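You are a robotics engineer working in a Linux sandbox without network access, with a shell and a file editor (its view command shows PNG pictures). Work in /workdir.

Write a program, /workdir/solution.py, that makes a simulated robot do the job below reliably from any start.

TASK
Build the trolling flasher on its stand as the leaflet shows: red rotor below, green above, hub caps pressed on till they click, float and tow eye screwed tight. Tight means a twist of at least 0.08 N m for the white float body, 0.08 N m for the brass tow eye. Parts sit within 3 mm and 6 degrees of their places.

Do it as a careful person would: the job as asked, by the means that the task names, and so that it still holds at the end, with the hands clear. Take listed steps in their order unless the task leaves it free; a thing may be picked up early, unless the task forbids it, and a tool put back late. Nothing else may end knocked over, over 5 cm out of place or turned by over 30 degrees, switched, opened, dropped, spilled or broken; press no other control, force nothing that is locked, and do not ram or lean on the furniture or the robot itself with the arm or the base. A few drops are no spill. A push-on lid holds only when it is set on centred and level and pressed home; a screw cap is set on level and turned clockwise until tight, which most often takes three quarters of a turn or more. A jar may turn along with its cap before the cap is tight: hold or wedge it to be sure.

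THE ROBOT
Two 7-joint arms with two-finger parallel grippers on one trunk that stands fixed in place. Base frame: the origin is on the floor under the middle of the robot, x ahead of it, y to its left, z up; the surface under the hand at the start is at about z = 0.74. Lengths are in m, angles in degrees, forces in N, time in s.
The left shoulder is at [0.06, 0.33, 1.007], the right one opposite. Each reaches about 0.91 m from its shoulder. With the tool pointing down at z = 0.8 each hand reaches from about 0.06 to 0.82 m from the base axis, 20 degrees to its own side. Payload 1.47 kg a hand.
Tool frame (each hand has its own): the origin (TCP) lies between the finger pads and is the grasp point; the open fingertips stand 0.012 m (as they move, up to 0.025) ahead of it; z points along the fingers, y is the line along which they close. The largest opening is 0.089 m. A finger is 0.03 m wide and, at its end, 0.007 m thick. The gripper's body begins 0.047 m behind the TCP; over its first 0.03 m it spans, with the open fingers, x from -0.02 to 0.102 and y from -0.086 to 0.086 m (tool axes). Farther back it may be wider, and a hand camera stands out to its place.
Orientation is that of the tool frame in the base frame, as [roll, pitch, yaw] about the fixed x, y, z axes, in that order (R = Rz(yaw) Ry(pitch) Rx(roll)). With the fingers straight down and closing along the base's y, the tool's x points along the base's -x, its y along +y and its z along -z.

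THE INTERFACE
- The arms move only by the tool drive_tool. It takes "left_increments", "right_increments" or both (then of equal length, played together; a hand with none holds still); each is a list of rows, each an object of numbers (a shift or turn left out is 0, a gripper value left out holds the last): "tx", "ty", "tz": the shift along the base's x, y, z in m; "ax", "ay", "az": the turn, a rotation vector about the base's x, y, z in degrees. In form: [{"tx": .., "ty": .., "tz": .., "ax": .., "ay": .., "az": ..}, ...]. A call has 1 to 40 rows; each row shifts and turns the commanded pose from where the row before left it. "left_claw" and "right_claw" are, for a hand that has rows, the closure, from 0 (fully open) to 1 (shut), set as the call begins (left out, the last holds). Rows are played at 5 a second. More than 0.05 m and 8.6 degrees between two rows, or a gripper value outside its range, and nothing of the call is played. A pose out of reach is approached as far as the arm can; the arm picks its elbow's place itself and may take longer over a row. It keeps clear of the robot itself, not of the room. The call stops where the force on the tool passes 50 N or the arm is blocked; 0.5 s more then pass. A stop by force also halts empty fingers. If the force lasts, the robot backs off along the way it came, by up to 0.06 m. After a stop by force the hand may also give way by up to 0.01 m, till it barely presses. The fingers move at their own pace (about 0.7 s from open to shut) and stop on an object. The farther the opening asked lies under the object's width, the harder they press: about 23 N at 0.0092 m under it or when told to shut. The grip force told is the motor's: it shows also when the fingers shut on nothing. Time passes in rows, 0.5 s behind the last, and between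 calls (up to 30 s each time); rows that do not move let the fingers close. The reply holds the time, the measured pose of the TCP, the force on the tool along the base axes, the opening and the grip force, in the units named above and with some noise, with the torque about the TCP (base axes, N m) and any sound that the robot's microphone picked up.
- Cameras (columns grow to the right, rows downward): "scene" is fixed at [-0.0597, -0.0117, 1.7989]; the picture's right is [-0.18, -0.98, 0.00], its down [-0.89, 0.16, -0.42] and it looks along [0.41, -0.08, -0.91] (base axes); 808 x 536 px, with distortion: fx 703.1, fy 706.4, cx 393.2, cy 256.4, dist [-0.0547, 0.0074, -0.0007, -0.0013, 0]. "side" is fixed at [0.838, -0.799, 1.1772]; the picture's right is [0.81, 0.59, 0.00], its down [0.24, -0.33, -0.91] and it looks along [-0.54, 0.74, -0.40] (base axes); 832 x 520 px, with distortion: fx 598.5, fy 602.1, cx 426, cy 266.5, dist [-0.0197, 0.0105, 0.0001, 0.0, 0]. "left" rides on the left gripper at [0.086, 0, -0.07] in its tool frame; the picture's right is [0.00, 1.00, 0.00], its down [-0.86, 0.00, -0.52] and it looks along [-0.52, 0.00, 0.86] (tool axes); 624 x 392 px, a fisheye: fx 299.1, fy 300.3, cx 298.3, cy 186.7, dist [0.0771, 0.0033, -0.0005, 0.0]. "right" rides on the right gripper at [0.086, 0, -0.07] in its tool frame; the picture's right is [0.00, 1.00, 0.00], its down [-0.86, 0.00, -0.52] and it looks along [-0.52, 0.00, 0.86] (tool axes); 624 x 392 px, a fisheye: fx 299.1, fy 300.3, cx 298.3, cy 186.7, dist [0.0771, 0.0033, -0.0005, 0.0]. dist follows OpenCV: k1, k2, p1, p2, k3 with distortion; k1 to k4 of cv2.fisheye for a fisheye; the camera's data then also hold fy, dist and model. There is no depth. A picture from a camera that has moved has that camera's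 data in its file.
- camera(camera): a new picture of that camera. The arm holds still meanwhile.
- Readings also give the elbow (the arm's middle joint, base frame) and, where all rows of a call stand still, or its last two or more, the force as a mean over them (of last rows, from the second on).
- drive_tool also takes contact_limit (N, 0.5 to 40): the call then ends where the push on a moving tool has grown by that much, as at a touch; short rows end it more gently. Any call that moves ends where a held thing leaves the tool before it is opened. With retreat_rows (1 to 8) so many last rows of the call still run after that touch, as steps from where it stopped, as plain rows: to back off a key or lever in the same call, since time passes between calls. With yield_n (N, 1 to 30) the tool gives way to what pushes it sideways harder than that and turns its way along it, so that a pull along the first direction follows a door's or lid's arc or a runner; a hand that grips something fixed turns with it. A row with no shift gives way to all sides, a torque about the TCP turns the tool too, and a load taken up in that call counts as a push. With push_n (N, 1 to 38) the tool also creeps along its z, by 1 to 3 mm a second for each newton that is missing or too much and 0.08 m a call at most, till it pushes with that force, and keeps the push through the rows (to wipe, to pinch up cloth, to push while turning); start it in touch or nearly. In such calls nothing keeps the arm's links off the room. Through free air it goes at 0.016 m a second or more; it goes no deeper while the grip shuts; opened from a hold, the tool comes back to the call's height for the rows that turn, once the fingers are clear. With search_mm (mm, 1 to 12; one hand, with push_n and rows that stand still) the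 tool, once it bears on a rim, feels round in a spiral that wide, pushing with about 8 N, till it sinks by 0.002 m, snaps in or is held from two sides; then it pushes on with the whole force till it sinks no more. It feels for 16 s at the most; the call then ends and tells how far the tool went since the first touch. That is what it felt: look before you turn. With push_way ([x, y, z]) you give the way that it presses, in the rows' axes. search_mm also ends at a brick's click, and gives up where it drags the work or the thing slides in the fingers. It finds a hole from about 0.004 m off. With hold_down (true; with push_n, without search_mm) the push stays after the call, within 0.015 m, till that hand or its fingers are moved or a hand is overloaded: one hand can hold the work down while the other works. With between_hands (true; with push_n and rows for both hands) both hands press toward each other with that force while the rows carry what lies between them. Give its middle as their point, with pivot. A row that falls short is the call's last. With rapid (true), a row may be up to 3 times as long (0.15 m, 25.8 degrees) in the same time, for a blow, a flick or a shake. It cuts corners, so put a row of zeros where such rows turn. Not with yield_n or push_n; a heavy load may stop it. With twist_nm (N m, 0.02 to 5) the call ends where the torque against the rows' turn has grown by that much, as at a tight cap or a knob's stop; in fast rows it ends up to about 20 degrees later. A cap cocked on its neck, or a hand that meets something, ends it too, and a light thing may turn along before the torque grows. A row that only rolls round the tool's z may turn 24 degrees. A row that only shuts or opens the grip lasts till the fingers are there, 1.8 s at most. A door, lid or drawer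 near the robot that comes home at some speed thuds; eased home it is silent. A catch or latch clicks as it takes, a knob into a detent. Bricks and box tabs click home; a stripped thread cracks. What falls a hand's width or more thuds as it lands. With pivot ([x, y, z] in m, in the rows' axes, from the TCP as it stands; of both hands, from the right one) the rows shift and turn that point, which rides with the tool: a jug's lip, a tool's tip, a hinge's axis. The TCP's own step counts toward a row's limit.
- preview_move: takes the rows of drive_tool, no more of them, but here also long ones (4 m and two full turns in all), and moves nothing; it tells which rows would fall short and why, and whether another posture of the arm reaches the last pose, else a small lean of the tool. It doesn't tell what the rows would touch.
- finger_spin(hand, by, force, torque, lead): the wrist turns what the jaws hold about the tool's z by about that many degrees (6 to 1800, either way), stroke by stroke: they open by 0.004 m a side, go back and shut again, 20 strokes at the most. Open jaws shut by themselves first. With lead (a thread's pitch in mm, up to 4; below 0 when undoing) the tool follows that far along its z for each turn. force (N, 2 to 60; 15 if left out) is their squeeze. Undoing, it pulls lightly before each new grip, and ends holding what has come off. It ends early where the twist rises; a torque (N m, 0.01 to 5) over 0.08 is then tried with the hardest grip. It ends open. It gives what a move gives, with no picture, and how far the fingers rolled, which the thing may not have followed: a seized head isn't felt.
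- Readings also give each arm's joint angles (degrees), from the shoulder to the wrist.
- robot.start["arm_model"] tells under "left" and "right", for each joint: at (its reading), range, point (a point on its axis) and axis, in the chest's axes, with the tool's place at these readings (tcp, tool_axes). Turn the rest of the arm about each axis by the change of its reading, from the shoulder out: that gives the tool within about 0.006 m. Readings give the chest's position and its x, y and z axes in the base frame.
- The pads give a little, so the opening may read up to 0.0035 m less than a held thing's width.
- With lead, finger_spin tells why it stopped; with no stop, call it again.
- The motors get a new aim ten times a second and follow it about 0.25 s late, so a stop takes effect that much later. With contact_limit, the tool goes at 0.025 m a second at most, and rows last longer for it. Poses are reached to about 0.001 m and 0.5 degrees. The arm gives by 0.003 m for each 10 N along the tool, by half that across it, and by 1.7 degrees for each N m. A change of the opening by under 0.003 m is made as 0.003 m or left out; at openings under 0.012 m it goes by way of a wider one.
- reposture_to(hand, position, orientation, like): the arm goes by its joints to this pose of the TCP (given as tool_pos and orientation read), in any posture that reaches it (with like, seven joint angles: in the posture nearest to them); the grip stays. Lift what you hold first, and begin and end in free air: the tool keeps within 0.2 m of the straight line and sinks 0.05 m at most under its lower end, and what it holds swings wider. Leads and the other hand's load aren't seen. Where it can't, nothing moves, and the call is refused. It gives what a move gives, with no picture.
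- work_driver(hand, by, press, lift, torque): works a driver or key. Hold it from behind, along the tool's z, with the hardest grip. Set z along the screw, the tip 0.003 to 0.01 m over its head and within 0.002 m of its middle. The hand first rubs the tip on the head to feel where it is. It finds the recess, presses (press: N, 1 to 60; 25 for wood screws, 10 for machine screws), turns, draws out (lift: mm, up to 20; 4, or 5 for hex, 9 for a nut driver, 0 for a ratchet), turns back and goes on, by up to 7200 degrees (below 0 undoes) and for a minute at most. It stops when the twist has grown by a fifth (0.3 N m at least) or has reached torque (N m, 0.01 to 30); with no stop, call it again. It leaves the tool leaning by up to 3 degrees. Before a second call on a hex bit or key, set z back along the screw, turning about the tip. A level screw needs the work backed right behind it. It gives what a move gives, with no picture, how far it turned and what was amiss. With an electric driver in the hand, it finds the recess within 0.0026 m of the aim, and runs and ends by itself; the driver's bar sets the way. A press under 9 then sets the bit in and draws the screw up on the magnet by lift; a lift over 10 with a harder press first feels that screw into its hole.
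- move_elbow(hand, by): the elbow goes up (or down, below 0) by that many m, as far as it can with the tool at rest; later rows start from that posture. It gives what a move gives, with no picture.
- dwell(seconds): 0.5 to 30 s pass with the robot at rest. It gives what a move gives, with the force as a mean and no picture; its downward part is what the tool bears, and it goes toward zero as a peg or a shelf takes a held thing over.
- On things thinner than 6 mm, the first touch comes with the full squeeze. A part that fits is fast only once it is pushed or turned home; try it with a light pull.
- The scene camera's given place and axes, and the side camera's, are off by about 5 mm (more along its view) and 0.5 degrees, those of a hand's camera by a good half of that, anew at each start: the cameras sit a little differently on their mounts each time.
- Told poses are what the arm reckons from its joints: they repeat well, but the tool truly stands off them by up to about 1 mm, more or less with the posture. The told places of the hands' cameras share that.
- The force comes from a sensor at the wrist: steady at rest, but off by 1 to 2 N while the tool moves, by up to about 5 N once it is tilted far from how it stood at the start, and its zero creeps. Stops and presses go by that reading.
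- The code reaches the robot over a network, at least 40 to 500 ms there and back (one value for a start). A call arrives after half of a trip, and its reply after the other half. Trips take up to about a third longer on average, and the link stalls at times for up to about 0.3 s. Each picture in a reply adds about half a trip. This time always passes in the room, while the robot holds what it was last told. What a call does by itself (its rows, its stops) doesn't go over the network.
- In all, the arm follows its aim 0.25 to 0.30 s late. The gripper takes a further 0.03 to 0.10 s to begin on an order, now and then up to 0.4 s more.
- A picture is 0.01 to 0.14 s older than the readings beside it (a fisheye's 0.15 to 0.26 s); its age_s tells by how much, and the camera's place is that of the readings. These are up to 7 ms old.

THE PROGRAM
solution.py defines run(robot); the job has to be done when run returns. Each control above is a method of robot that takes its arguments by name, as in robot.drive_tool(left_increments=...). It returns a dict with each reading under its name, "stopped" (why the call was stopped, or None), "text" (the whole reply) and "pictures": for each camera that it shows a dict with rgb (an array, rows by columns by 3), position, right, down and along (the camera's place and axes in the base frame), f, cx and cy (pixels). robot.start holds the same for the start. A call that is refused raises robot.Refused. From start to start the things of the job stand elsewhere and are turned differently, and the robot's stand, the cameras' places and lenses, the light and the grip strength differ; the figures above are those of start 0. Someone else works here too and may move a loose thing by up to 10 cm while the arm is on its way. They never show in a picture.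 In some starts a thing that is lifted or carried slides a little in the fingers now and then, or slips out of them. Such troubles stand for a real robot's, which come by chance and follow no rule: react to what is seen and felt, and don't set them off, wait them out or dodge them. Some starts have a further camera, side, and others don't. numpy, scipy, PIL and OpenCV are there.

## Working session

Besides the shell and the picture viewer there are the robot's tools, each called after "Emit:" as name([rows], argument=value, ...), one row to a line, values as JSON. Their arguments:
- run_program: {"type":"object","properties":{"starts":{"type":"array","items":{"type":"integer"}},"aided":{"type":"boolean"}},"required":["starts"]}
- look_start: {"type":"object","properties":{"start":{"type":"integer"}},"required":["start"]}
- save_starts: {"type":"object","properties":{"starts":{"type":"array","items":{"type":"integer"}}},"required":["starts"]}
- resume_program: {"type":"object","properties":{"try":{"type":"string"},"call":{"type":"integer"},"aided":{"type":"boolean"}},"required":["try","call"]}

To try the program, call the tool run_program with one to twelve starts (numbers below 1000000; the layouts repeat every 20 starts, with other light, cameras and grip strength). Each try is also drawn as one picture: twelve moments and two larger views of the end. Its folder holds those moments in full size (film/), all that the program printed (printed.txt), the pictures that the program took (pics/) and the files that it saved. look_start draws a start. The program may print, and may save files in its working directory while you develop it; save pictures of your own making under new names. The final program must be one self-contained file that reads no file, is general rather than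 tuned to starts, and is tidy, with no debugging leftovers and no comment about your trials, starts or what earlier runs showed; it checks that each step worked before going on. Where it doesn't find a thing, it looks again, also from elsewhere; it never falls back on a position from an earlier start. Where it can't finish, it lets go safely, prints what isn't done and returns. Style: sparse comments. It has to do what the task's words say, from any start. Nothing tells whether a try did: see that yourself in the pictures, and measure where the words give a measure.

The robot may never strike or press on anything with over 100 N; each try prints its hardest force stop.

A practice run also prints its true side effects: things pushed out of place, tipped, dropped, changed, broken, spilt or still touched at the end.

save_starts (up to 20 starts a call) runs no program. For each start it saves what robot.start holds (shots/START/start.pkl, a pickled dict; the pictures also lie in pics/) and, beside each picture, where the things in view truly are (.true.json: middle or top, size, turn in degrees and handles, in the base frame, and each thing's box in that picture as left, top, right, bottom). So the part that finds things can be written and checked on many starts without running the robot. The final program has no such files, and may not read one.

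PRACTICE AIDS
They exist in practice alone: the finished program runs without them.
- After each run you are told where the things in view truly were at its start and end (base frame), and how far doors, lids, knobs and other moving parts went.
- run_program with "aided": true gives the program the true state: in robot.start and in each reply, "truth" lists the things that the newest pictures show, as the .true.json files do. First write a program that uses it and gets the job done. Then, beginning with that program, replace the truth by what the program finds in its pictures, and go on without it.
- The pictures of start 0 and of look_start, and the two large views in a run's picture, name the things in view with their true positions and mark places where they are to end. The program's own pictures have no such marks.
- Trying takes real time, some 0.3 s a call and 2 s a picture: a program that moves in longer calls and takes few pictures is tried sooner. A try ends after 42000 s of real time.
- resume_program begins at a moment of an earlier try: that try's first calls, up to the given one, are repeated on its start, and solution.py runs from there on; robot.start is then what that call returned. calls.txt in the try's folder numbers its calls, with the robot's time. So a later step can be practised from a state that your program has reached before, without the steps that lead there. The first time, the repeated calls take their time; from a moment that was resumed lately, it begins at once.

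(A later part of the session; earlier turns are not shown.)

```bash
cd /workdir && cat src/l_job.py
```

```text
# ----------------------------------------------------------------- the job

PARKS = [(0.42, 0.38, 0.97), (0.36, 0.45, 1.0), (0.3, 0.42, 1.08), (0.3, 0.6, 1.0), (0.15, 0.62, 1.08)]
IN_HAND = (3, 0.6, 3, 1.5, 8, 1.5)
# Where a part is tried, one after the other, until it goes in.
PECKS = [0.9 * MM * math.sqrt(k) * turn(Z * 137.5 * k) @ X for k in range(19)]


def perch(x, y, z):
    return pointing_down(180, [x, y, z]) @ pose(turn(Y * 15))


def landmarks(shape, T):
    return apply(T, shape.cloud[::len(shape.cloud) // 30 + 1])


def borne_out(verdict, colours=0.7, edges=0.35):
    return verdict[1] > colours and verdict[2] > edges


def fit_held(hand, views, play):
    """The held part's pose, with the views' offsets. Where it does not fit at once, it has slid along the pads."""
    kind, T, axes = hand.held, hand.T @ hand.grip, hand.T[:3, :3]
    pads = apply(hand.T, Z * 0.018)

    def fit(start):
        S, offsets = refine(kind.shape, start, views, (8, 4, 3, 2, 2), IN_HAND, axes, play, apply(inv(start), pads))
        return judge(kind.shape, S, views, offsets), unspun(kind, S, T), offsets

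    best = fit(T)
    if not borne_out(best[0], 0.88, 0.6):
        slid = np.array([shifted(turned(T, turn(axes[:, 1] * a), pads), axes @ [x, 0, z] * MM)
                         for x, z, a in box(range(-8, 9, 4), range(-4, 13, 4), (-12, 0, 12))])
        merits = rough_merit(kind, slid[:, :3, :3], slid[:, :3, :3] @ kind.core + slid[:, :3, 3], views)
        other = max((fit(S) for S in slid[np.argsort(-merits)[:4]]), key=lambda found: found[0][0])
        note('slid?', best[0][:3], other[0][:3], gap(other[1], T))
        if other[0][0] > best[0][0] + 0.15 * abs(best[0][0]) and other[0][2] > best[0][2] + 0.03:
            best = other
    note('grip', hand.name, (apply(best[1] @ inv(T), pads) - pads) @ axes / MM, turn_of(best[1] @ inv(T)) @ axes, 'judge', *best[0][1:3], 'opening', hand.opening)
    if not borne_out(best[0], 0.45, 0.3):
        raise Setback(f'the {kind.name} is not to be made out in the fingers')
    _, T, offsets = best
    if kind.sort == 'vane':
        flipped = judge(kind.shape, T @ kind.flip, views)[0] > judge(kind.shape, T, views)[0] + 15
    else:
        flipped = upside_down(kind, T, views)
    if flipped: note('flipped in the fingers')
    return T @ kind.flip if flipped else T, offsets


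def ranged(kind, T, views):
    """A round part's pose, slid along the first view's line of sight to where the other view shows it."""
    sight = unit(views[0].eye - apply(T, kind.core)) * MM
    far = max(np.arange(-5, 8, 0.5), key=lambda far: judge(kind.shape, shifted(T, far * sight), views[1:])[0] - 0.3 * far ** 2)
    note('ranged', far)
    return shifted(T, far * sight)


def present_grasp(hand):
    return Grasps([(inv(hand.grip), hand.width, 0, True, 0)])


def over(hand, seat, height):
    """The tool's pose that holds the part at this height over the seat."""
    return shifted(seat, seat[:3, 2] * height) @ inv(hand.grip)


def height_over(hand, seat):
    return apply(inv(seat) @ hand.T, hand.grip[:3, 3])[2]


def swivel_opening(hand):
    """How far the fingers open to be clear of their part, also while they turn round it."""
    return hand.width + {'eye': 34, 'float': 10}.get(hand.held.sort, 2 * LEEWAY)


def moved_much(kind, A, B):
    return norm(apply(A, kind.core) - apply(B, kind.core)) > 3 * MM or gap(A, B)[1] > 6


class Job:
    def __init__(self, robot):
        self.rig = Rig(robot)
        self.troubles = Setback, robot.Refused, ArithmeticError, LookupError, ValueError
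        self.hands = list(self.rig.hands.values())
        self.room, self.tower, self.loose = None, Tower(None), []
        self.surveys, self.surveyed, self.undone = 0, False, []
        self.offered, self.unseen, self.slack = None, False, False
        self.start_afresh()

    def start_afresh(self):
        self.setbacks, self.since, self.misses, self.fastened = 0, 0, [], False
        for hand in self.hands:
            hand.tried, hand.balks = [], []

    @property
    def holder(self):
        return next((hand for hand in self.hands if hand.held), None)

    def bodies(self, but=None):
        """The parts, with the next one on its seat as long as it may be there unseen."""
        unseen = [(self.tower.wanted.shape, self.room.stand @ self.offered)] if self.unseen and not self.holder else []
        return bodies_of(thing for thing in self.loose + self.tower.parts if thing is not but) + unseen

    def space(self, hand=None, but=None):
        return Space(self.room, self.bodies(but), [hand.other.stance()] if hand else [])

    # Moving about

    def follow(self, hand, goal, roundabout=False):
        """Takes the hand along a route, which is planned anew where the arm has left it. Tells whether it got there."""
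        for share in SHARES:
            legs = self.space(hand).route(hand, goal, roundabout)
            if roundabout: note('roundabout', hand.name, legs and len(legs))
            if legs is None:
                break
            for T, before, after in legs:
                if after is None:
                    there = hand.reaches(T)
                else:
                    there = np.abs(hand.q - before).max() <= 25 and hand.reposture(T, after, share)
                if not there:
                    note('replan', hand.name)
                    break
            else:
                return True
        return False

    def park(self, hand, stances=()):
        """Takes the hand out of the way of these stances of the other arm."""
        for attempt in range(3):
            for T in self.space(hand).way_out(hand) if attempt == 2 else ():
                note('way out', hand.name, (T - hand.T)[:3, 3])
                hand.feel(T, 0.005, 5)
            for x, y, z in PARKS:
                goal = perch(x, y * hand.side, z)
                q = hand.chain.posture(goal)
                if q is not None and Space(self.room, self.bodies(), stances).clearance(hand.stance(goal, q), 0.03) > 0.025:
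                    if gap(hand.T, goal)[0] < 0.01 or self.follow(hand, goal, attempt > 0):
                        return

    def get_to(self, hand, goal):
        """Takes the hand to the goal if there is a way. The other makes way if it has to and holds nothing."""
        q = hand.chain.posture(goal)
        if q is None:
            return False
        there = hand.stance(goal, q)
        roomy = hand.other.held or Space(self.room, [], [hand.other.stance()]).from_others(there, 0.02) > 0.015
        if roomy and self.follow(hand, goal):
            return True
        if not hand.other.held:
            note('making way for', hand.name)
            self.park(hand.other, [there])
            if self.follow(hand, goal):
                return True
        note('by way of the park', hand.name)
        self.park(hand, [hand.other.stance()])
        return self.follow(hand, goal) or self.follow(hand, goal, True)

    def travel(self, hand, goal):
        if not self.get_to(hand, goal):
            raise Blocked(f'the {hand.name} hand has no free way')

    def open_up(self, hand):
        if hand.opening < OPEN - 2:
            for rise in (0, 0.02, 0.04, 0.07):
                T = shifted(hand.T, Z * rise)
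                if self.space(hand).clearance(hand.stance(T, opening=OPEN), 0.005) > 0.004:
                    break
            if rise:
                self.travel(hand, T)
            hand.jaws(OPEN)

    # Looking

    def look_at(self, hand, points, bodies, others=None, **wishes):
        """Takes the hand to where its camera shows the points."""
        self.open_up(hand)
        space = Space(self.room, self.bodies(), [] if others is None else others)
        banned = []
        while len(banned) < 6:
            goal = plan_look(hand, points, space, bodies + self.room.fixtures, banned, **wishes)
            if goal is None:
                break
            if self.follow(hand, goal) if hand.other.held else self.get_to(hand, goal):
                return
            note('viewpoint out of reach')
            banned.append(goal)
        raise Blocked('there is no place to look from')

    def view(self, hand, but=None):
        view = hand.look()
        view.blockers = self.room.fixtures + self.bodies(but)
        for shape, T in self.bodies(but) + [(STAND, self.room.stand)]:
            view.claim(shape, T)
        return view

    def scene(self):
        picture = self.rig.robot.camera(camera='scene')['pictures']['scene']
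        return View(picture, colour_cast([picture['rgb']]))

    def find_trays(self):
        views = []
        for x, y in ((0.42, 0.38), (0.48, 0.27), (0.35, 0.22)):
            for hand in self.hands:
                goal = perch(x, y * hand.side, 0.97)
                for share in SHARES:
                    if hand.reposture(goal, hand.chain.posture(goal), share):
                        break
                views += hand.tune([hand.look()])
            ground = Ground(views + [self.scene()])
            if len(ground.trays()) == 2:
                self.room = self.tower.room = Room(ground)
                self.room.trays = [(TRAY, T) for T in ground.trays()]
                return
        raise Setback('the trays are not to be seen')

    def survey(self):
        """Looks over the whole table for the trays, the stand and the parts that are still loose."""
        if self.room is None:
            self.find_trays()
        views, spread = [], 1 + 0.25 * (self.surveys % 3)
        for hand, (_, tray) in zip(self.hands, self.room.trays):
            self.open_up(hand)
            own = []
            for x, y in ((-0.06, -0.15), (0.03, -0.15), (0.03, 0), (-0.06, 0), (-0.06, 0.15), (0.03, 0.15)):
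                for z in (0.94, 0.98, 1.02):
                    goal = perch(*(tray[:2, 3] + spread * np.array([x, y * hand.side])), z)
                    q = hand.chain.posture(goal)
                    if q is not None and self.space().clearance(hand.stance(goal, q), 0.02) > 0.015 and self.get_to(hand, goal):
                        own.append(hand.look())
                        break
            views += hand.tune(own) if self.room.stand is None else own
        self.surveys += 1
        self.map_table(views)
        for view in views:
            view.blockers = self.room.fixtures + bodies_of(self.tower.parts)
            for shape, T in [(STAND, self.room.stand)] + bodies_of(self.tower.parts):
                view.claim(shape, T)
        things = find_things([kind for kind in KINDS.values() if self.tower.needs(kind)], views, self.room)
        self.loose = [thing for thing in things if not self.tower.touches(thing.core)]
        self.surveyed = True
        note('survey', self.room.stand[:2, 3], heading(self.room.stand[:3, 0]), [(t.kind.name, (t.core * 1000).round().astype(int).tolist(), round(angle(t.T[:3, 2], Z)), round(t.merit)) for t in self.loose])

    def map_table(self, views):
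        ground = Ground(views + [self.scene()])
        trays, stand = ground.trays(), ground.stand()
        if self.room.stand is None:
            if len(trays) < 2 or stand is None:
                raise Lost('the trays or the stand are not to be seen')
            self.room = self.tower.room = Room(ground)
            self.room.stand = fit_flat(STAND, stand, views, (0, 90))[1]
        elif stand is not None and gap(stand, self.room.stand)[0] > 0.01:
            yaw = wrap(heading(stand[:3, 0]) - heading(self.room.stand[:3, 0]), 180)
            stand = pose(turn(Z * yaw) @ self.room.stand[:3, :3], stand[:3, 3])
            fits = fit_flat(STAND, stand, views, (0, -90 * np.sign(yaw))), fit_flat(STAND, self.room.stand, views, (0,))
            self.tower.move(max(fits, key=lambda fit: fit[0])[1] @ inv(self.room.stand))
            note('stand refitted', fits[0][0], fits[1][0], self.room.stand[:2, 3])
        if len(trays) == 2:
            self.room.fit_trays(trays, views)

    def two_views(self, points, but, rise):
        hand, views = self.hands[int(points[:, 1].mean() < self.room.stand[1, 3])], []
        for _ in range(2):
            side = views[0].eye - points.mean(0) if views else None
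            hiders = bodies_of(thing for thing in self.loose + self.tower.parts if thing is not but)
            self.look_at(hand, points, hiders, side=side, apart_by=45, rise=rise)
            views.append(self.view(hand, but))
        return views

    def missed(self, thing):
        return sum(norm(thing.core - place) < 0.015 for place in self.misses)

    def examine(self, thing, kind):
        """Measures a loose part from close by, and returns the views."""
        views = self.two_views(landmarks(thing.shape, thing.T), thing, 55)
        doubtful = kind.sort == 'eye' or self.missed(thing) or thing.merit == np.inf
        found = identify({kind, thing.kind}, thing.core, views, self.room, thing, doubtful)
        if upside_down(found.kind, found.T, views):
            found = settle(found.kind, found.T @ found.kind.flip, 'free', views, self.room)
        note('examined', found.kind.name, found.lie, found.merit, 'moved', (found.core - thing.core) / MM, 'tilt', angle(thing.T[:3, 2], Z), angle(found.T[:3, 2], Z), *judge(found.shape, found.T, views)[1:3])
        show('examine ' + thing.kind.name, views, [(found.shape, found.T)], apply(found.T, found.shape.middle), max(0.025, found.shape.radius * 1.2))
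        if found.merit < 60:
            self.misses.append(thing.core)
            raise Lost(f'the {thing.kind.name} is not where it was')
        vars(thing).update(vars(found))
        return views

    def likely(self, kind):
        """The loose parts of a kind, or else those that it may have been mistaken for."""
        ranked = sorted(self.loose, key=lambda thing: -thing.merit / (1 + self.missed(thing)))
        own = [thing for thing in ranked if thing.kind is kind][:self.tower.needs(kind)]
        alike = [thing for thing in ranked if thing.kind.colour == kind.colour and thing not in own
                 and sum(other.kind is thing.kind for other in ranked) > self.tower.needs(thing.kind)]
        return own or alike

    # Taking a part

    def grasp(self, hand, kind, grasps, g, goal, bodies, anyhow=False):
        """Goes in from the standoff and shuts the fingers on the part."""
        width, start = grasps.width[g], backed(goal, (goal[:3, 3] - hand.T[:3, 3]) @ goal[:3, 2])
        space = Space(self.room, bodies)
        gape = max((GAPE, GAPE + 1, GAPE + 2), key=lambda gape: 0.2 * gape + min(
            space.of_bodies(gripper(backed(goal, back), width + 2 * gape)[:1], 0.005) / MM for back in (0, 0.01)))
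        hand.drive(line(hand.order, start, 0.02, 8), width + 2 * gape, rest=1)
        hand.feel(goal, 0.005, 5)
        note('at grasp', (hand.T[:3, 3] - goal[:3, 3]) @ goal[:3, :3] / MM, hand.force, 'gape', gape)
        if gap(hand.T, goal)[0] < 2.5 * MM:
            hand.jaws(0)
            note('shut', hand.opening, 'of', width, hand.force, self.rig.reply[hand.name + '_grasp_force'])
< truncated lines 312-451 >
...wer.landmark(F)
        for view in views:
            view.blockers = rest + loose

        def fit(spin):
            T, offsets = refine(shape, F @ pose(turn(Z * spin)), views, (10, 5, 3, 2, 2), (4, 4, 0.7, 1, 1, 8), play=1.0,
                                pivot=np.zeros(3))
            return judge(shape, T, views, offsets), T, offsets

        best = fit(0)
        for spins in self.tower.spins():
            if not borne_out(best[0], 0.85, 0.62):
                other = max(map(fit, spins), key=lambda found: found[0][0])
                note('spun?', best[0][:3], other[0][:3], turn_of(other[1]))
                best = other if other[0][0] > best[0][0] and sum(other[0][1:3]) > sum(best[0][1:3]) else best
        verdict, T, offsets = best
        note('sight', (T[:3, 3] + offsets[0] - F[:3, 3]) / MM, turn_of(T), 'apart', (offsets[1] - offsets[0]) / MM, *verdict[1:3])
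        if not borne_out(verdict, 0.62, 0.3):
            show('no tower', views, [(shape, T)], F[:3, 3], 0.06)
            raise Lost('the stand is not as it was')
        T = shifted(T, offsets[0])
        for view, offset in zip(views, offsets):
            view.trim = offsets[0] - offset
            view.T, view.blockers = shifted(view.T, view.trim), rest + [(shape, T)]
        return T @ inv(F)

    def aim(self, hand):
        """Measures the held part and the tower against each other. Returns the sighting and its views."""
        views = [hand.look(), hand.other.look()]
        D = self.sight(views, [(hand.held.shape, hand.T @ hand.grip)])
        T = fit_held(hand, views, 0.25)[0]
        hand.grip = inv(hand.T) @ (ranged(hand.held, T, views) if hand.held.sort == 'bead' else T)
        show('aim ' + hand.held.name, views, [(hand.held.shape, hand.T @ hand.grip), views[0].blockers[-1]], apply(hand.T, hand.grip[:3, 3]), 0.035, 360)
        return D, views

    def watch(self, hand, seat):
        """Takes the other hand to where it sees the part go in, out of the way of all that follows."""
        entry, T = self.tower.entry(), seat @ inv(hand.grip)
        mouth = apply(seat, Z * entry)
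        poses = [shifted(T, Z * h) for h in np.linspace(0, entry + 0.035, 3 + int(entry / 0.02))]
        if hand.held.sort in SCREWED:
            poses += [turned(shifted(T, Z * h), turn(Z * a), mouth) for h in (0, 0.035) for a in range(-90, 91, 30) if a]
        self.look_at(hand.other, mouth + box((-0.005, 0.005), (-0.005, 0.005), (0, 0.004, 0.009)),
                     bodies_of(self.tower.parts) + gripper(shifted(T, Z * (entry + 0.004)), hand.width),
                     [hand.stance(S, q, swivel_opening(hand)) for S, q in zip(poses, hand.chain.solve(np.array(poses))[0])],
                     side=apply(hand.T, MOUNT[:3, 3]) - mouth, rise=30)

    def set_on(self, hand, nominal):
        kind, grip, above = hand.held, hand.grip, over(hand, nominal, self.tower.entry() + 0.022)
        if (backed(hand.other.T, 0.1) - self.room.stand)[1, 3] * hand.other.side < 0.03:
            self.park(hand.other, [hand.stance()])
        self.travel(hand, above)
        self.watch(hand, nominal)
        D, views = self.aim(hand)
        if gap(D @ nominal, nominal)[0] > 0.007 or kind.sort == 'vane' and abs(heading(D[:3, 0])) > 6:
            self.tower.follow(D)
            raise Setback('the tower has shifted')
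        if gap(grip, hand.grip)[1] > 90 or moved_much(kind, grip, hand.grip) and self.seat_for(hand, np.array([nominal])) is None:
            raise Setback(f'the {kind.name} has slid in the fingers')
        self.offered = inv(self.room.stand) @ nominal
        if not self.insert(hand, D @ nominal):
            hand.glide(shifted(hand.order, Z * 0.015))
            raise Setback(f'the {kind.name} does not go in')
        later = [hand.look(), hand.other.look()]
        for view, before in zip(later, views):
            view.T, view.blockers = shifted(view.T, before.trim), before.blockers
        T = self.find_on_tower(later, [D @ nominal], [0])
        if T is None and kind.sort == 'eye' and self.fastened:
            T = D @ nominal
        if T is None or not self.accept(T, D):
            self.tower.follow(D)
            if not self.mend():
                raise Lost(f'the {kind.name} is not in its place')

    def insert(self, hand, seat):
        """Brings the part home and lets go. Where it lands on the rim, it is tried round about. Tells whether it went in."""
        entry, screwed = self.tower.entry(), hand.held.sort in SCREWED
        hand.drive(line(hand.order, over(hand, seat, entry + 0.004), 0.01), rest=5 * screwed)
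        free = hand.force[2]
        note('before descent', apply(inv(seat) @ hand.T, hand.grip[:3, 3]) / MM, 'entry', entry / MM, 'lean', angle(hand.T[:3, 2], -Z), free)
        for offset in PECKS:
            place = shifted(seat, offset)
            if offset.any():
                raised, height = shifted(hand.order, Z * 0.003), max(height_over(hand, seat) + 0.003, entry + 0.002)
                hand.drive([raised] + line(raised, over(hand, place, height), 0.01, 8))
            mouth = over(hand, place, max(entry - 0.008, 0))
            hand.drive(line(hand.order, mouth, 0.0015) + line(mouth, over(hand, place, -0.002), 0.003), contact_limit=6)
            note('down', apply(inv(seat) @ hand.T, hand.grip[:3, 3]) / MM, hand.force)
            if screwed and self.screw_on(hand, seat, free):
                return True
            if not screwed and height_over(hand, seat) < entry - 0.003:
                self.push_home(hand, seat)
                return True
        return False

    def screw_on(self, hand, seat, free):
        """Screws the part down if it has taken the thread, so that a light pull feels the tower's weight."""
        turning, opening = Turning(hand, seat), swivel_opening(hand)
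        turns, deeper = (4.2, 0) if hand.held.sort == 'float' else (6, 0.006)
        turning.to(90, 8, 0.0015, twist_nm=0.1)
        down = hand.order
        hand.drive([shifted(down, Z * 0.0055)], rest=6)
        note('pulled', turning.reached, hand.force[2] - free)
        if hand.force[2] > free - 0.8:
            return False
        with hand.leaving(opening, seat[:3, 2] * 0.035):
            hand.drive([down])
            self.fastened = turning.screw(180, opening, turns, deeper)
        return True

    def push_home(self, hand, seat):
        """Pushes a part that has gone in onto its seat. One that jams on a rod slides down when it is let go."""
        sort, height, axis = hand.held.sort, height_over(hand, seat), seat[:3, 2]
        with hand.leaving(hand.width + 2 * LEEWAY, axis * 0.035):
            if sort == 'cap':
                self.fastened = self.press(hand, seat)
            elif sort in ('keel', 'vane') and height > 0.002:
                hand.feel(shifted(hand.order, axis * -(height + 0.004)), 0.0015, 13)
                note('pushed on', height_over(hand, seat) / MM, hand.force)

    def press(self, hand, seat):
        """Presses a cap on. Tells whether it clicked."""
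        for offset in PECKS[:5]:
            if height_over(hand, seat) > 0.004:
                hand.let_go(hand.width + 2 * LEEWAY + 2)
                hand.drive([shifted(hand.order, Z * 0.005)], rest=3)
                hand.feel(over(hand, shifted(seat, offset), 0.001), 0.003, 6)
                hand.jaws(0)
                note('freed', height_over(hand, seat) / MM, hand.opening)
        if height_over(hand, seat) > 0.004:
            return False
        self.rig.sounds = ''
        for limit in (22, 31, 40):
            hand.feel(shifted(hand.order, seat[:3, 2] * -0.036), 0.001, limit)
            note('pressed', limit, hand.T[:3, 3] / MM, self.rig.sounds)
            if 'snap' in self.rig.sounds or 'click' in self.rig.sounds:
                return True
        return False

    def tighten(self):
        """Turns the topmost part tight with a new grip: the float by its body, as its thin rod slips in the fingers."""
        part = self.tower.parts[-1]
        plans = {hand: plan_stroke(hand, part, self.space(but=part)) for hand in self.hands}
        hand = min(plans, key=lambda hand: plans[hand][0])
        (cost, stroke), (grasp, span) = plans[hand], WRENCHES[part.kind.sort]
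        note('wrench', hand.name, cost, stroke[0][1], stroke[-1][1])
        if cost == np.inf:
            raise Setback(f'the {part.kind.name} cannot be reached')
        self.park(hand.other, [hand.stance(T, q, OPEN) for T, q in stroke])
        self.stand_off(hand, stroke[0][0], grasp.width[0])
        shift = apply(self.last_look(hand, part, []), part.kind.core) - part.core
        T = shifted(part.T, shift)
        self.grasp(hand, part.kind, grasp, 0, shifted(stroke[0][0], shift), self.bodies(part))
        opening = swivel_opening(hand)
        with hand.leaving(opening, Z * 0.02):
            self.slack = not Turning(hand, T, span / 2).screw(span, opening, 5)
        hand.glide(backed(hand.order, STANDOFF))
        if self.slack:
            raise Setback(f'the {part.kind.name} does not get tight')
        self.start_afresh()

    # Checking

    def find_on_tower(self, views, seats, heights):
        """The pose of the next part, if the views show it on or over one of the seats."""
        kind, fits = self.tower.wanted, []
        lean = 4 if kind.sort == 'vane' else 2
        for seat, height in itertools.product(seats, heights):
            for spin in range(0, 180, 30) if kind.sort == 'eye' else [0]:
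                T = seat @ pose(turn(Z * spin), Z * height)
                for reaches in (8, 4, 3), (2, 2):
                    T, offsets = refine(kind.shape, T, views, reaches, (2, 2, 4, lean, lean, 15), play=0.4, pivot=np.zeros(3))
                    T = best_spin(kind, T, views) if kind.sort == 'hub' and reaches[0] > 2 else T
                fits.append((judge(kind.shape, T, views, offsets), T, seat))
        verdict, T, seat = max(fits, key=lambda fit: fit[0][0])
        note('on tower', kind.name, (inv(seat) @ T)[:3, 3] / MM, turn_of(inv(seat) @ T), *verdict[1:3])
        show('placed ' + kind.name, views, [(kind.shape, T), views[0].blockers[-1]], apply(seat, Z * 0.01), 0.04, 360)
        return T if borne_out(verdict, 0.5, 0.4) else None

    def accept(self, T, D):
        """Counts the next part as built if it sits, and is fast where it has to be."""
        kind = self.tower.wanted
        seat = min(self.tower.seats(), key=lambda seat: sum(gap(D @ seat, T)))
        unheard = kind.sort == 'cap' and not self.fastened
        if not sits(kind, T, D @ seat) or unheard and self.setbacks < 4:
            return False
        self.undone += [f'no click from the {kind.name}'] * unheard
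        spin = heading((inv(D) @ T @ inv(seat))[:3, 0]) if kind.sort in ('hub', 'eye') else 0
        self.tower.parts.append(Thing(kind, seat @ pose(turn(Z * spin)), 'built'))
        self.tower.follow(D)
        self.loose = [thing for thing in self.loose if not self.tower.touches(thing.core)]
        self.offered, self.unseen = None, False
        self.slack = kind.sort in SCREWED and not self.fastened
        self.start_afresh()
        return True

    def mend(self):
        """Looks whether the next part is on the tower, and goes on from there if it is."""
        kind, seats, entry = self.tower.wanted, self.tower.seats(), self.tower.entry()
        seats = seats if kind.sort == 'vane' else seats[:1]
        self.loose, self.unseen = [thing for thing in self.loose if thing.lie != 'built'], True
        views = self.two_views(np.vstack([apply(T, box((-0.01, 0.01), (-0.01, 0.01), (0.005, 0.012))) for T in seats]), None, 35)
        self.unseen = False
        for view in views:
            view.claimed[:] = 0
        D = self.sight(views, [(kind.shape, seats[0])] * (kind.sort != 'vane'))
        T = self.find_on_tower(views, D @ seats, np.arange(0, entry + 0.002, 0.007))
        if T is None:
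            self.tower.follow(D)
            return False
        if self.accept(T, D):
            return True
        thing, seat = Thing(kind, T, 'built'), D @ seats[0]
        self.loose = [thing] + [other for other in self.loose if norm(other.core - thing.core) > 0.012]
        plan = plan_fetch(self.holds(thing, grasps_of(kind)), self.ends(thing))
        if not plan:
            raise Lost(f'the {kind.name} is stuck on the tower')
        hand = self.pick(thing, views, plan)
        if kind.sort == 'cap' and plan.purpose == 'set' and height_over(hand, seat) < entry - 0.003:
            self.push_home(hand, seat)
        else:
            self.lift(hand)
        raise Setback(f'the {kind.name} did not sit right')

    # The whole of it

    def advance(self):
        """Takes the next part one stage further."""
        hand = self.holder
        if hand and (not self.surveyed or self.setbacks - self.since > 2):
            return self.put_down(hand)
        if not self.surveyed:
            return self.survey()
        checkpoint(self)
        if hand:
            seat = self.seat_for(hand, self.tower.seats())
            return self.hand_over(hand) if seat is None else self.set_on(hand, seat)
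        if self.slack and (self.setbacks < 3 or self.tower.complete):
            return self.tighten()
        if self.offered is None or not self.mend():
            self.fetch()

    def regroup(self):
        for hand in 2 * self.hands:
            self.park(hand, [hand.other.stance()])
        for hand in self.hands:
            hand.balks = []

    def withdraw(self, hand):
        for move in (self.put_down, self.park) if hand.held else (self.park,):
            try:
                move(hand)
            except self.troubles:
                if hand.held:
                    hand.held = None
                    hand.feel(shifted(hand.order, Z * -0.3), 0.01, 4)
                    hand.let_go()

    def build(self):
        trouble, blocked = None, False
        while (self.slack or not self.tower.complete) and self.setbacks < 9:
            try:
                if blocked:
                    blocked = False
                    self.regroup()
                self.advance()
            except self.troubles as setback:
                note('SETBACK', type(setback).__name__, setback)
                if not isinstance(setback, Setback): note(_tb.format_exc())
                trouble, self.setbacks = setback, self.setbacks + 1
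                self.surveyed &= not isinstance(setback, Lost)
                blocked, self.unseen = isinstance(setback, Blocked), self.offered is not None
        for hand in self.hands if self.room else ():
            self.withdraw(hand)
        left = [f'tightening the {part.kind.name}' for part in self.tower.parts[-1:] if self.slack]
        left += [name for name, _ in STEPS[len(self.tower.parts):]]
        if left:
            self.undone.append(', '.join(left) + f' ({trouble})')
        print('Not done: ' + '; '.join(self.undone) if self.undone else 'The flasher is built.')


def run(robot):
    resumed(Job, robot).build()
```

```bash
cd /workdir && sed -n 305,455p src/l_job.py
```

```text
            space.of_bodies(gripper(backed(goal, back), width + 2 * gape)[:1], 0.005) / MM for back in (0, 0.01)))
        hand.drive(line(hand.order, start, 0.02, 8), width + 2 * gape, rest=1)
        hand.feel(goal, 0.005, 5)
        note('at grasp', (hand.T[:3, 3] - goal[:3, 3]) @ goal[:3, :3] / MM, hand.force, 'gape', gape)
        if gap(hand.T, goal)[0] < 2.5 * MM:
            hand.jaws(0)
            note('shut', hand.opening, 'of', width, hand.force, self.rig.reply[hand.name + '_grasp_force'])
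            if hand.opening > 0.5 and (abs(hand.opening - width) < 2.5 or anyhow):
                hand.held, hand.grip, hand.width, hand.sets = kind, inv(grasps.T[g]), hand.opening, grasps.sets[g]
                return
            hand.jaws(max(width, hand.opening) + 2 * gape)
        hand.glide(start)
        raise Lost(f'the fingers missed the {kind.name}')

    def stand_off(self, hand, goal, width):
        """Takes the hand to the start of its way in, with the fingers as wide as there is room for."""
        goal = backed(goal, STANDOFF)
        q = hand.chain.posture(goal)
        if q is None:
            raise Setback(f'the {hand.name} arm does not reach')
        space = Space(self.room, self.bodies(), [hand.other.stance()] if hand.other.held else [])
        opening = next((o for o in (OPEN, 65, 45) if o > width + 2 * GAPE
                        and space.clearance(hand.stance(goal, q, o), 0.008) > 0.007), width + 2 * GAPE)
        if opening < hand.opening - 2:
            hand.jaws(opening)
        self.travel(hand, goal)

    def holds(self, thing, grasps):
        places = twins(thing.kind, thing.T) if grasps is grasps_of(thing.kind) else np.array([thing.T])
        return {hand: Holds(hand, grasps, places, self.space(but=thing), False) for hand in self.hands}

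    def last_look(self, hand, thing, views):
        """A part's pose as the hand that is about to take it sees it."""
        kind, view = thing.kind, self.view(hand, thing)
        if thing.lie == 'built':
            view.claimed[:] = 0
        reaches = (10,) * (thing.lie == 'built') + (5, 3, 2, 2)
        T, offsets = refine(kind.shape, thing.T, [view] + views, reaches, SLACKS[thing.lie], play=0.8)
        T = unspun(kind, shifted(T, offsets[0]), thing.T)
        verdict = judge(kind.shape, T, [view])
        note('last look', (apply(T, kind.core) - thing.core) / MM, gap(T, thing.T)[1], *verdict[1:3])
        show('last look', [view], [(kind.shape, T)], thing.core)
        if not borne_out(verdict, 0.5 if kind.sort == 'eye' else 0.65, 0.3):
            raise Lost(f'the {kind.name} has been moved')
        return T

    def pick(self, thing, views, plan):
        """Takes hold of a part as planned."""
        kind, (_, hand, grasps, g, place, purpose) = thing.kind, plan
        goal = place @ grasps.T[g]
        note('plan', plan[0], hand.name, 'width', grasps.width[g], 'q', grasps.cost[g], 'lean', angle(goal[:3, 2], -Z), purpose, 'model' if grasps is grasps_of(kind) else 'rough')
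        hand.tried.append(goal)
        self.misses.append(thing.core)
        self.stand_off(hand, goal, grasps.width[g])
        T = self.last_look(hand, thing, views)
        self.grasp(hand, kind, grasps, g, T @ inv(thing.T) @ goal, self.bodies(thing) + [(kind.shape, T)], purpose == 'move')
        self.loose.remove(thing)
        self.since = self.setbacks
        return hand

    def lift(self, hand):
        """Raises the held part off what it lies on, or off the rod."""
        low = apply(hand.T @ hand.grip, hand.held.shape.vertices)[:, 2].min()
        threaded = self.tower.parts and norm((hand.T @ hand.grip - self.room.stand)[:2, 3]) < 0.008
        hand.glide(shifted(hand.order, Z * max(LIFT, self.tower.top() + 0.012 - low if threaded else 0)))

    def ends(self, but=None):
        grasps, seats = grasps_of(self.tower.wanted), self.tower.seats()
        return {hand: Holds(hand, grasps, seats, self.space(but=but), True) for hand in self.hands}

    def fetch(self):
        """Picks up the next part. One that is hemmed in, or has been missed again and again, is first moved into the open."""
        kind, ends, hemmed = self.tower.wanted, self.ends(), []
        for thing in self.likely(kind):
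            views = self.examine(thing, kind)
            if thing.kind is kind:
                plan = self.missed(thing) % 4 < 3 and plan_fetch(self.holds(thing, grasps_of(kind)), ends)
                if plan:
                    return self.lift(self.pick(thing, views, plan))
                note('no plan')
                hemmed.append((thing, views))
        for rough, (thing, views) in itertools.product((False, True), hemmed):
            grasps = rough_grasps(kind, thing.T) if rough else grasps_of(kind)
            plan = plan_pick(self.holds(thing, grasps), 'move', lambda _: 0, lambda *_: (0,))
            if plan:
                hand = self.pick(thing, views, plan)
                self.lift(hand)
                self.put_down(hand)
                raise Setback(f'the {kind.name} had to be moved into the open')
        raise Lost(f'there is no {kind.name} to be had')

    def put_down(self, hand):
        """Lays the held part where there is room, upright if the grip allows."""
        kind, space = hand.held, self.space()
        spots, ups = space.open_spots(), [*(kind.ups or [Z]), -hand.grip[2, :3]]
        for drop, up in itertools.product((0.001, 0.005, 0.012), ups):
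            places = rests(kind, up, spots, drop, space)
            found = len(places) and Holds(hand, present_grasp(hand), places, space, False).exact(0)
            if found and self.get_to(hand, shifted(found[1], Z * 0.03) @ inv(hand.grip)):
                hand.feel(shifted(hand.order, Z * -0.031), 0.003, 3)
                self.loose.append(Thing(kind, hand.T @ hand.grip, merit=np.inf))
                self.offered, self.unseen = None, False
                note('put down', found[1][:3, 3], 'up', up, 'drop', drop / MM, (hand.T @ hand.grip - found[1])[:3, 3] / MM)
                hand.let_go()
                return hand.glide(backed(hand.order, STANDOFF))
        raise Setback(f'there is no place to lay the {kind.name} down')

    def hand_over(self, giver):
        taker, kind, ends = giver.other, giver.held, self.ends()
        grasps = grasps_of(kind)
        found = taking_over(inv(giver.grip), giver.width, ends[taker])
        place = found and plan_meeting(giver, grasps.T[found[1]], grasps.width[found[1]], self.space())
        if place is None:
            self.put_down(giver)
            raise Setback(f'the {kind.name} cannot be handed over as it is held')
        g = found[1]
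        note('hand over', found[0], 'width', grasps.width[g], 'q', grasps.cost[g], 'at', place[:3, 3])
        taker.tried.append(place @ grasps.T[g])
        self.open_up(taker)
        self.travel(giver, place @ inv(giver.grip))
        self.stand_off(taker, giver.T @ giver.grip @ grasps.T[g], grasps.width[g])
        views, before = [taker.look(), giver.look()], giver.T @ giver.grip
        T, offsets = fit_held(giver, views, 0.8)
        show('hand over', views, [(kind.shape, T)], apply(T, kind.core), 0.04)
        giver.grip = inv(giver.T) @ shifted(T, offsets[1])
        T = shifted(T, offsets[0])
        if moved_much(kind, giver.T @ giver.grip, before):
            if taking_over(inv(giver.grip), giver.width, ends[taker], g) is None:
                raise Setback(f'the {kind.name} has slid in the fingers')
            self.stand_off(taker, T @ grasps.T[g], grasps.width[g])
        self.grasp(taker, kind, grasps, g, T @ grasps.T[g], [(kind.shape, T)] + gripper(T @ inv(giver.grip), giver.opening))
        giver.let_go()
        giver.glide(backed(giver.order, STANDOFF))

    # Setting it on

    def seat_for(self, hand, seats):
        """The seat on which the hand can set its part as it holds it, or None."""
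        if hand.held.sort in SCREWED:
            seats = seats[np.abs(hand.chain.roll(seats @ inv(hand.grip))) < 45]
        found = hand.sets and len(seats) and Holds(hand, present_grasp(hand), seats, self.space(), True).exact(0)
        return found[1] if found else None

    def sight(self, views, loose):
        """Finds the tower in the views, and lines them up with the first. Returns how far off its model is."""
        F = pose(None, [*self.room.stand[:2, 3], self.tower.top()])
        shape, rest = self.tower.landmark(F)
        for view in views:
            view.blockers = rest + loose

        def fit(spin):
```

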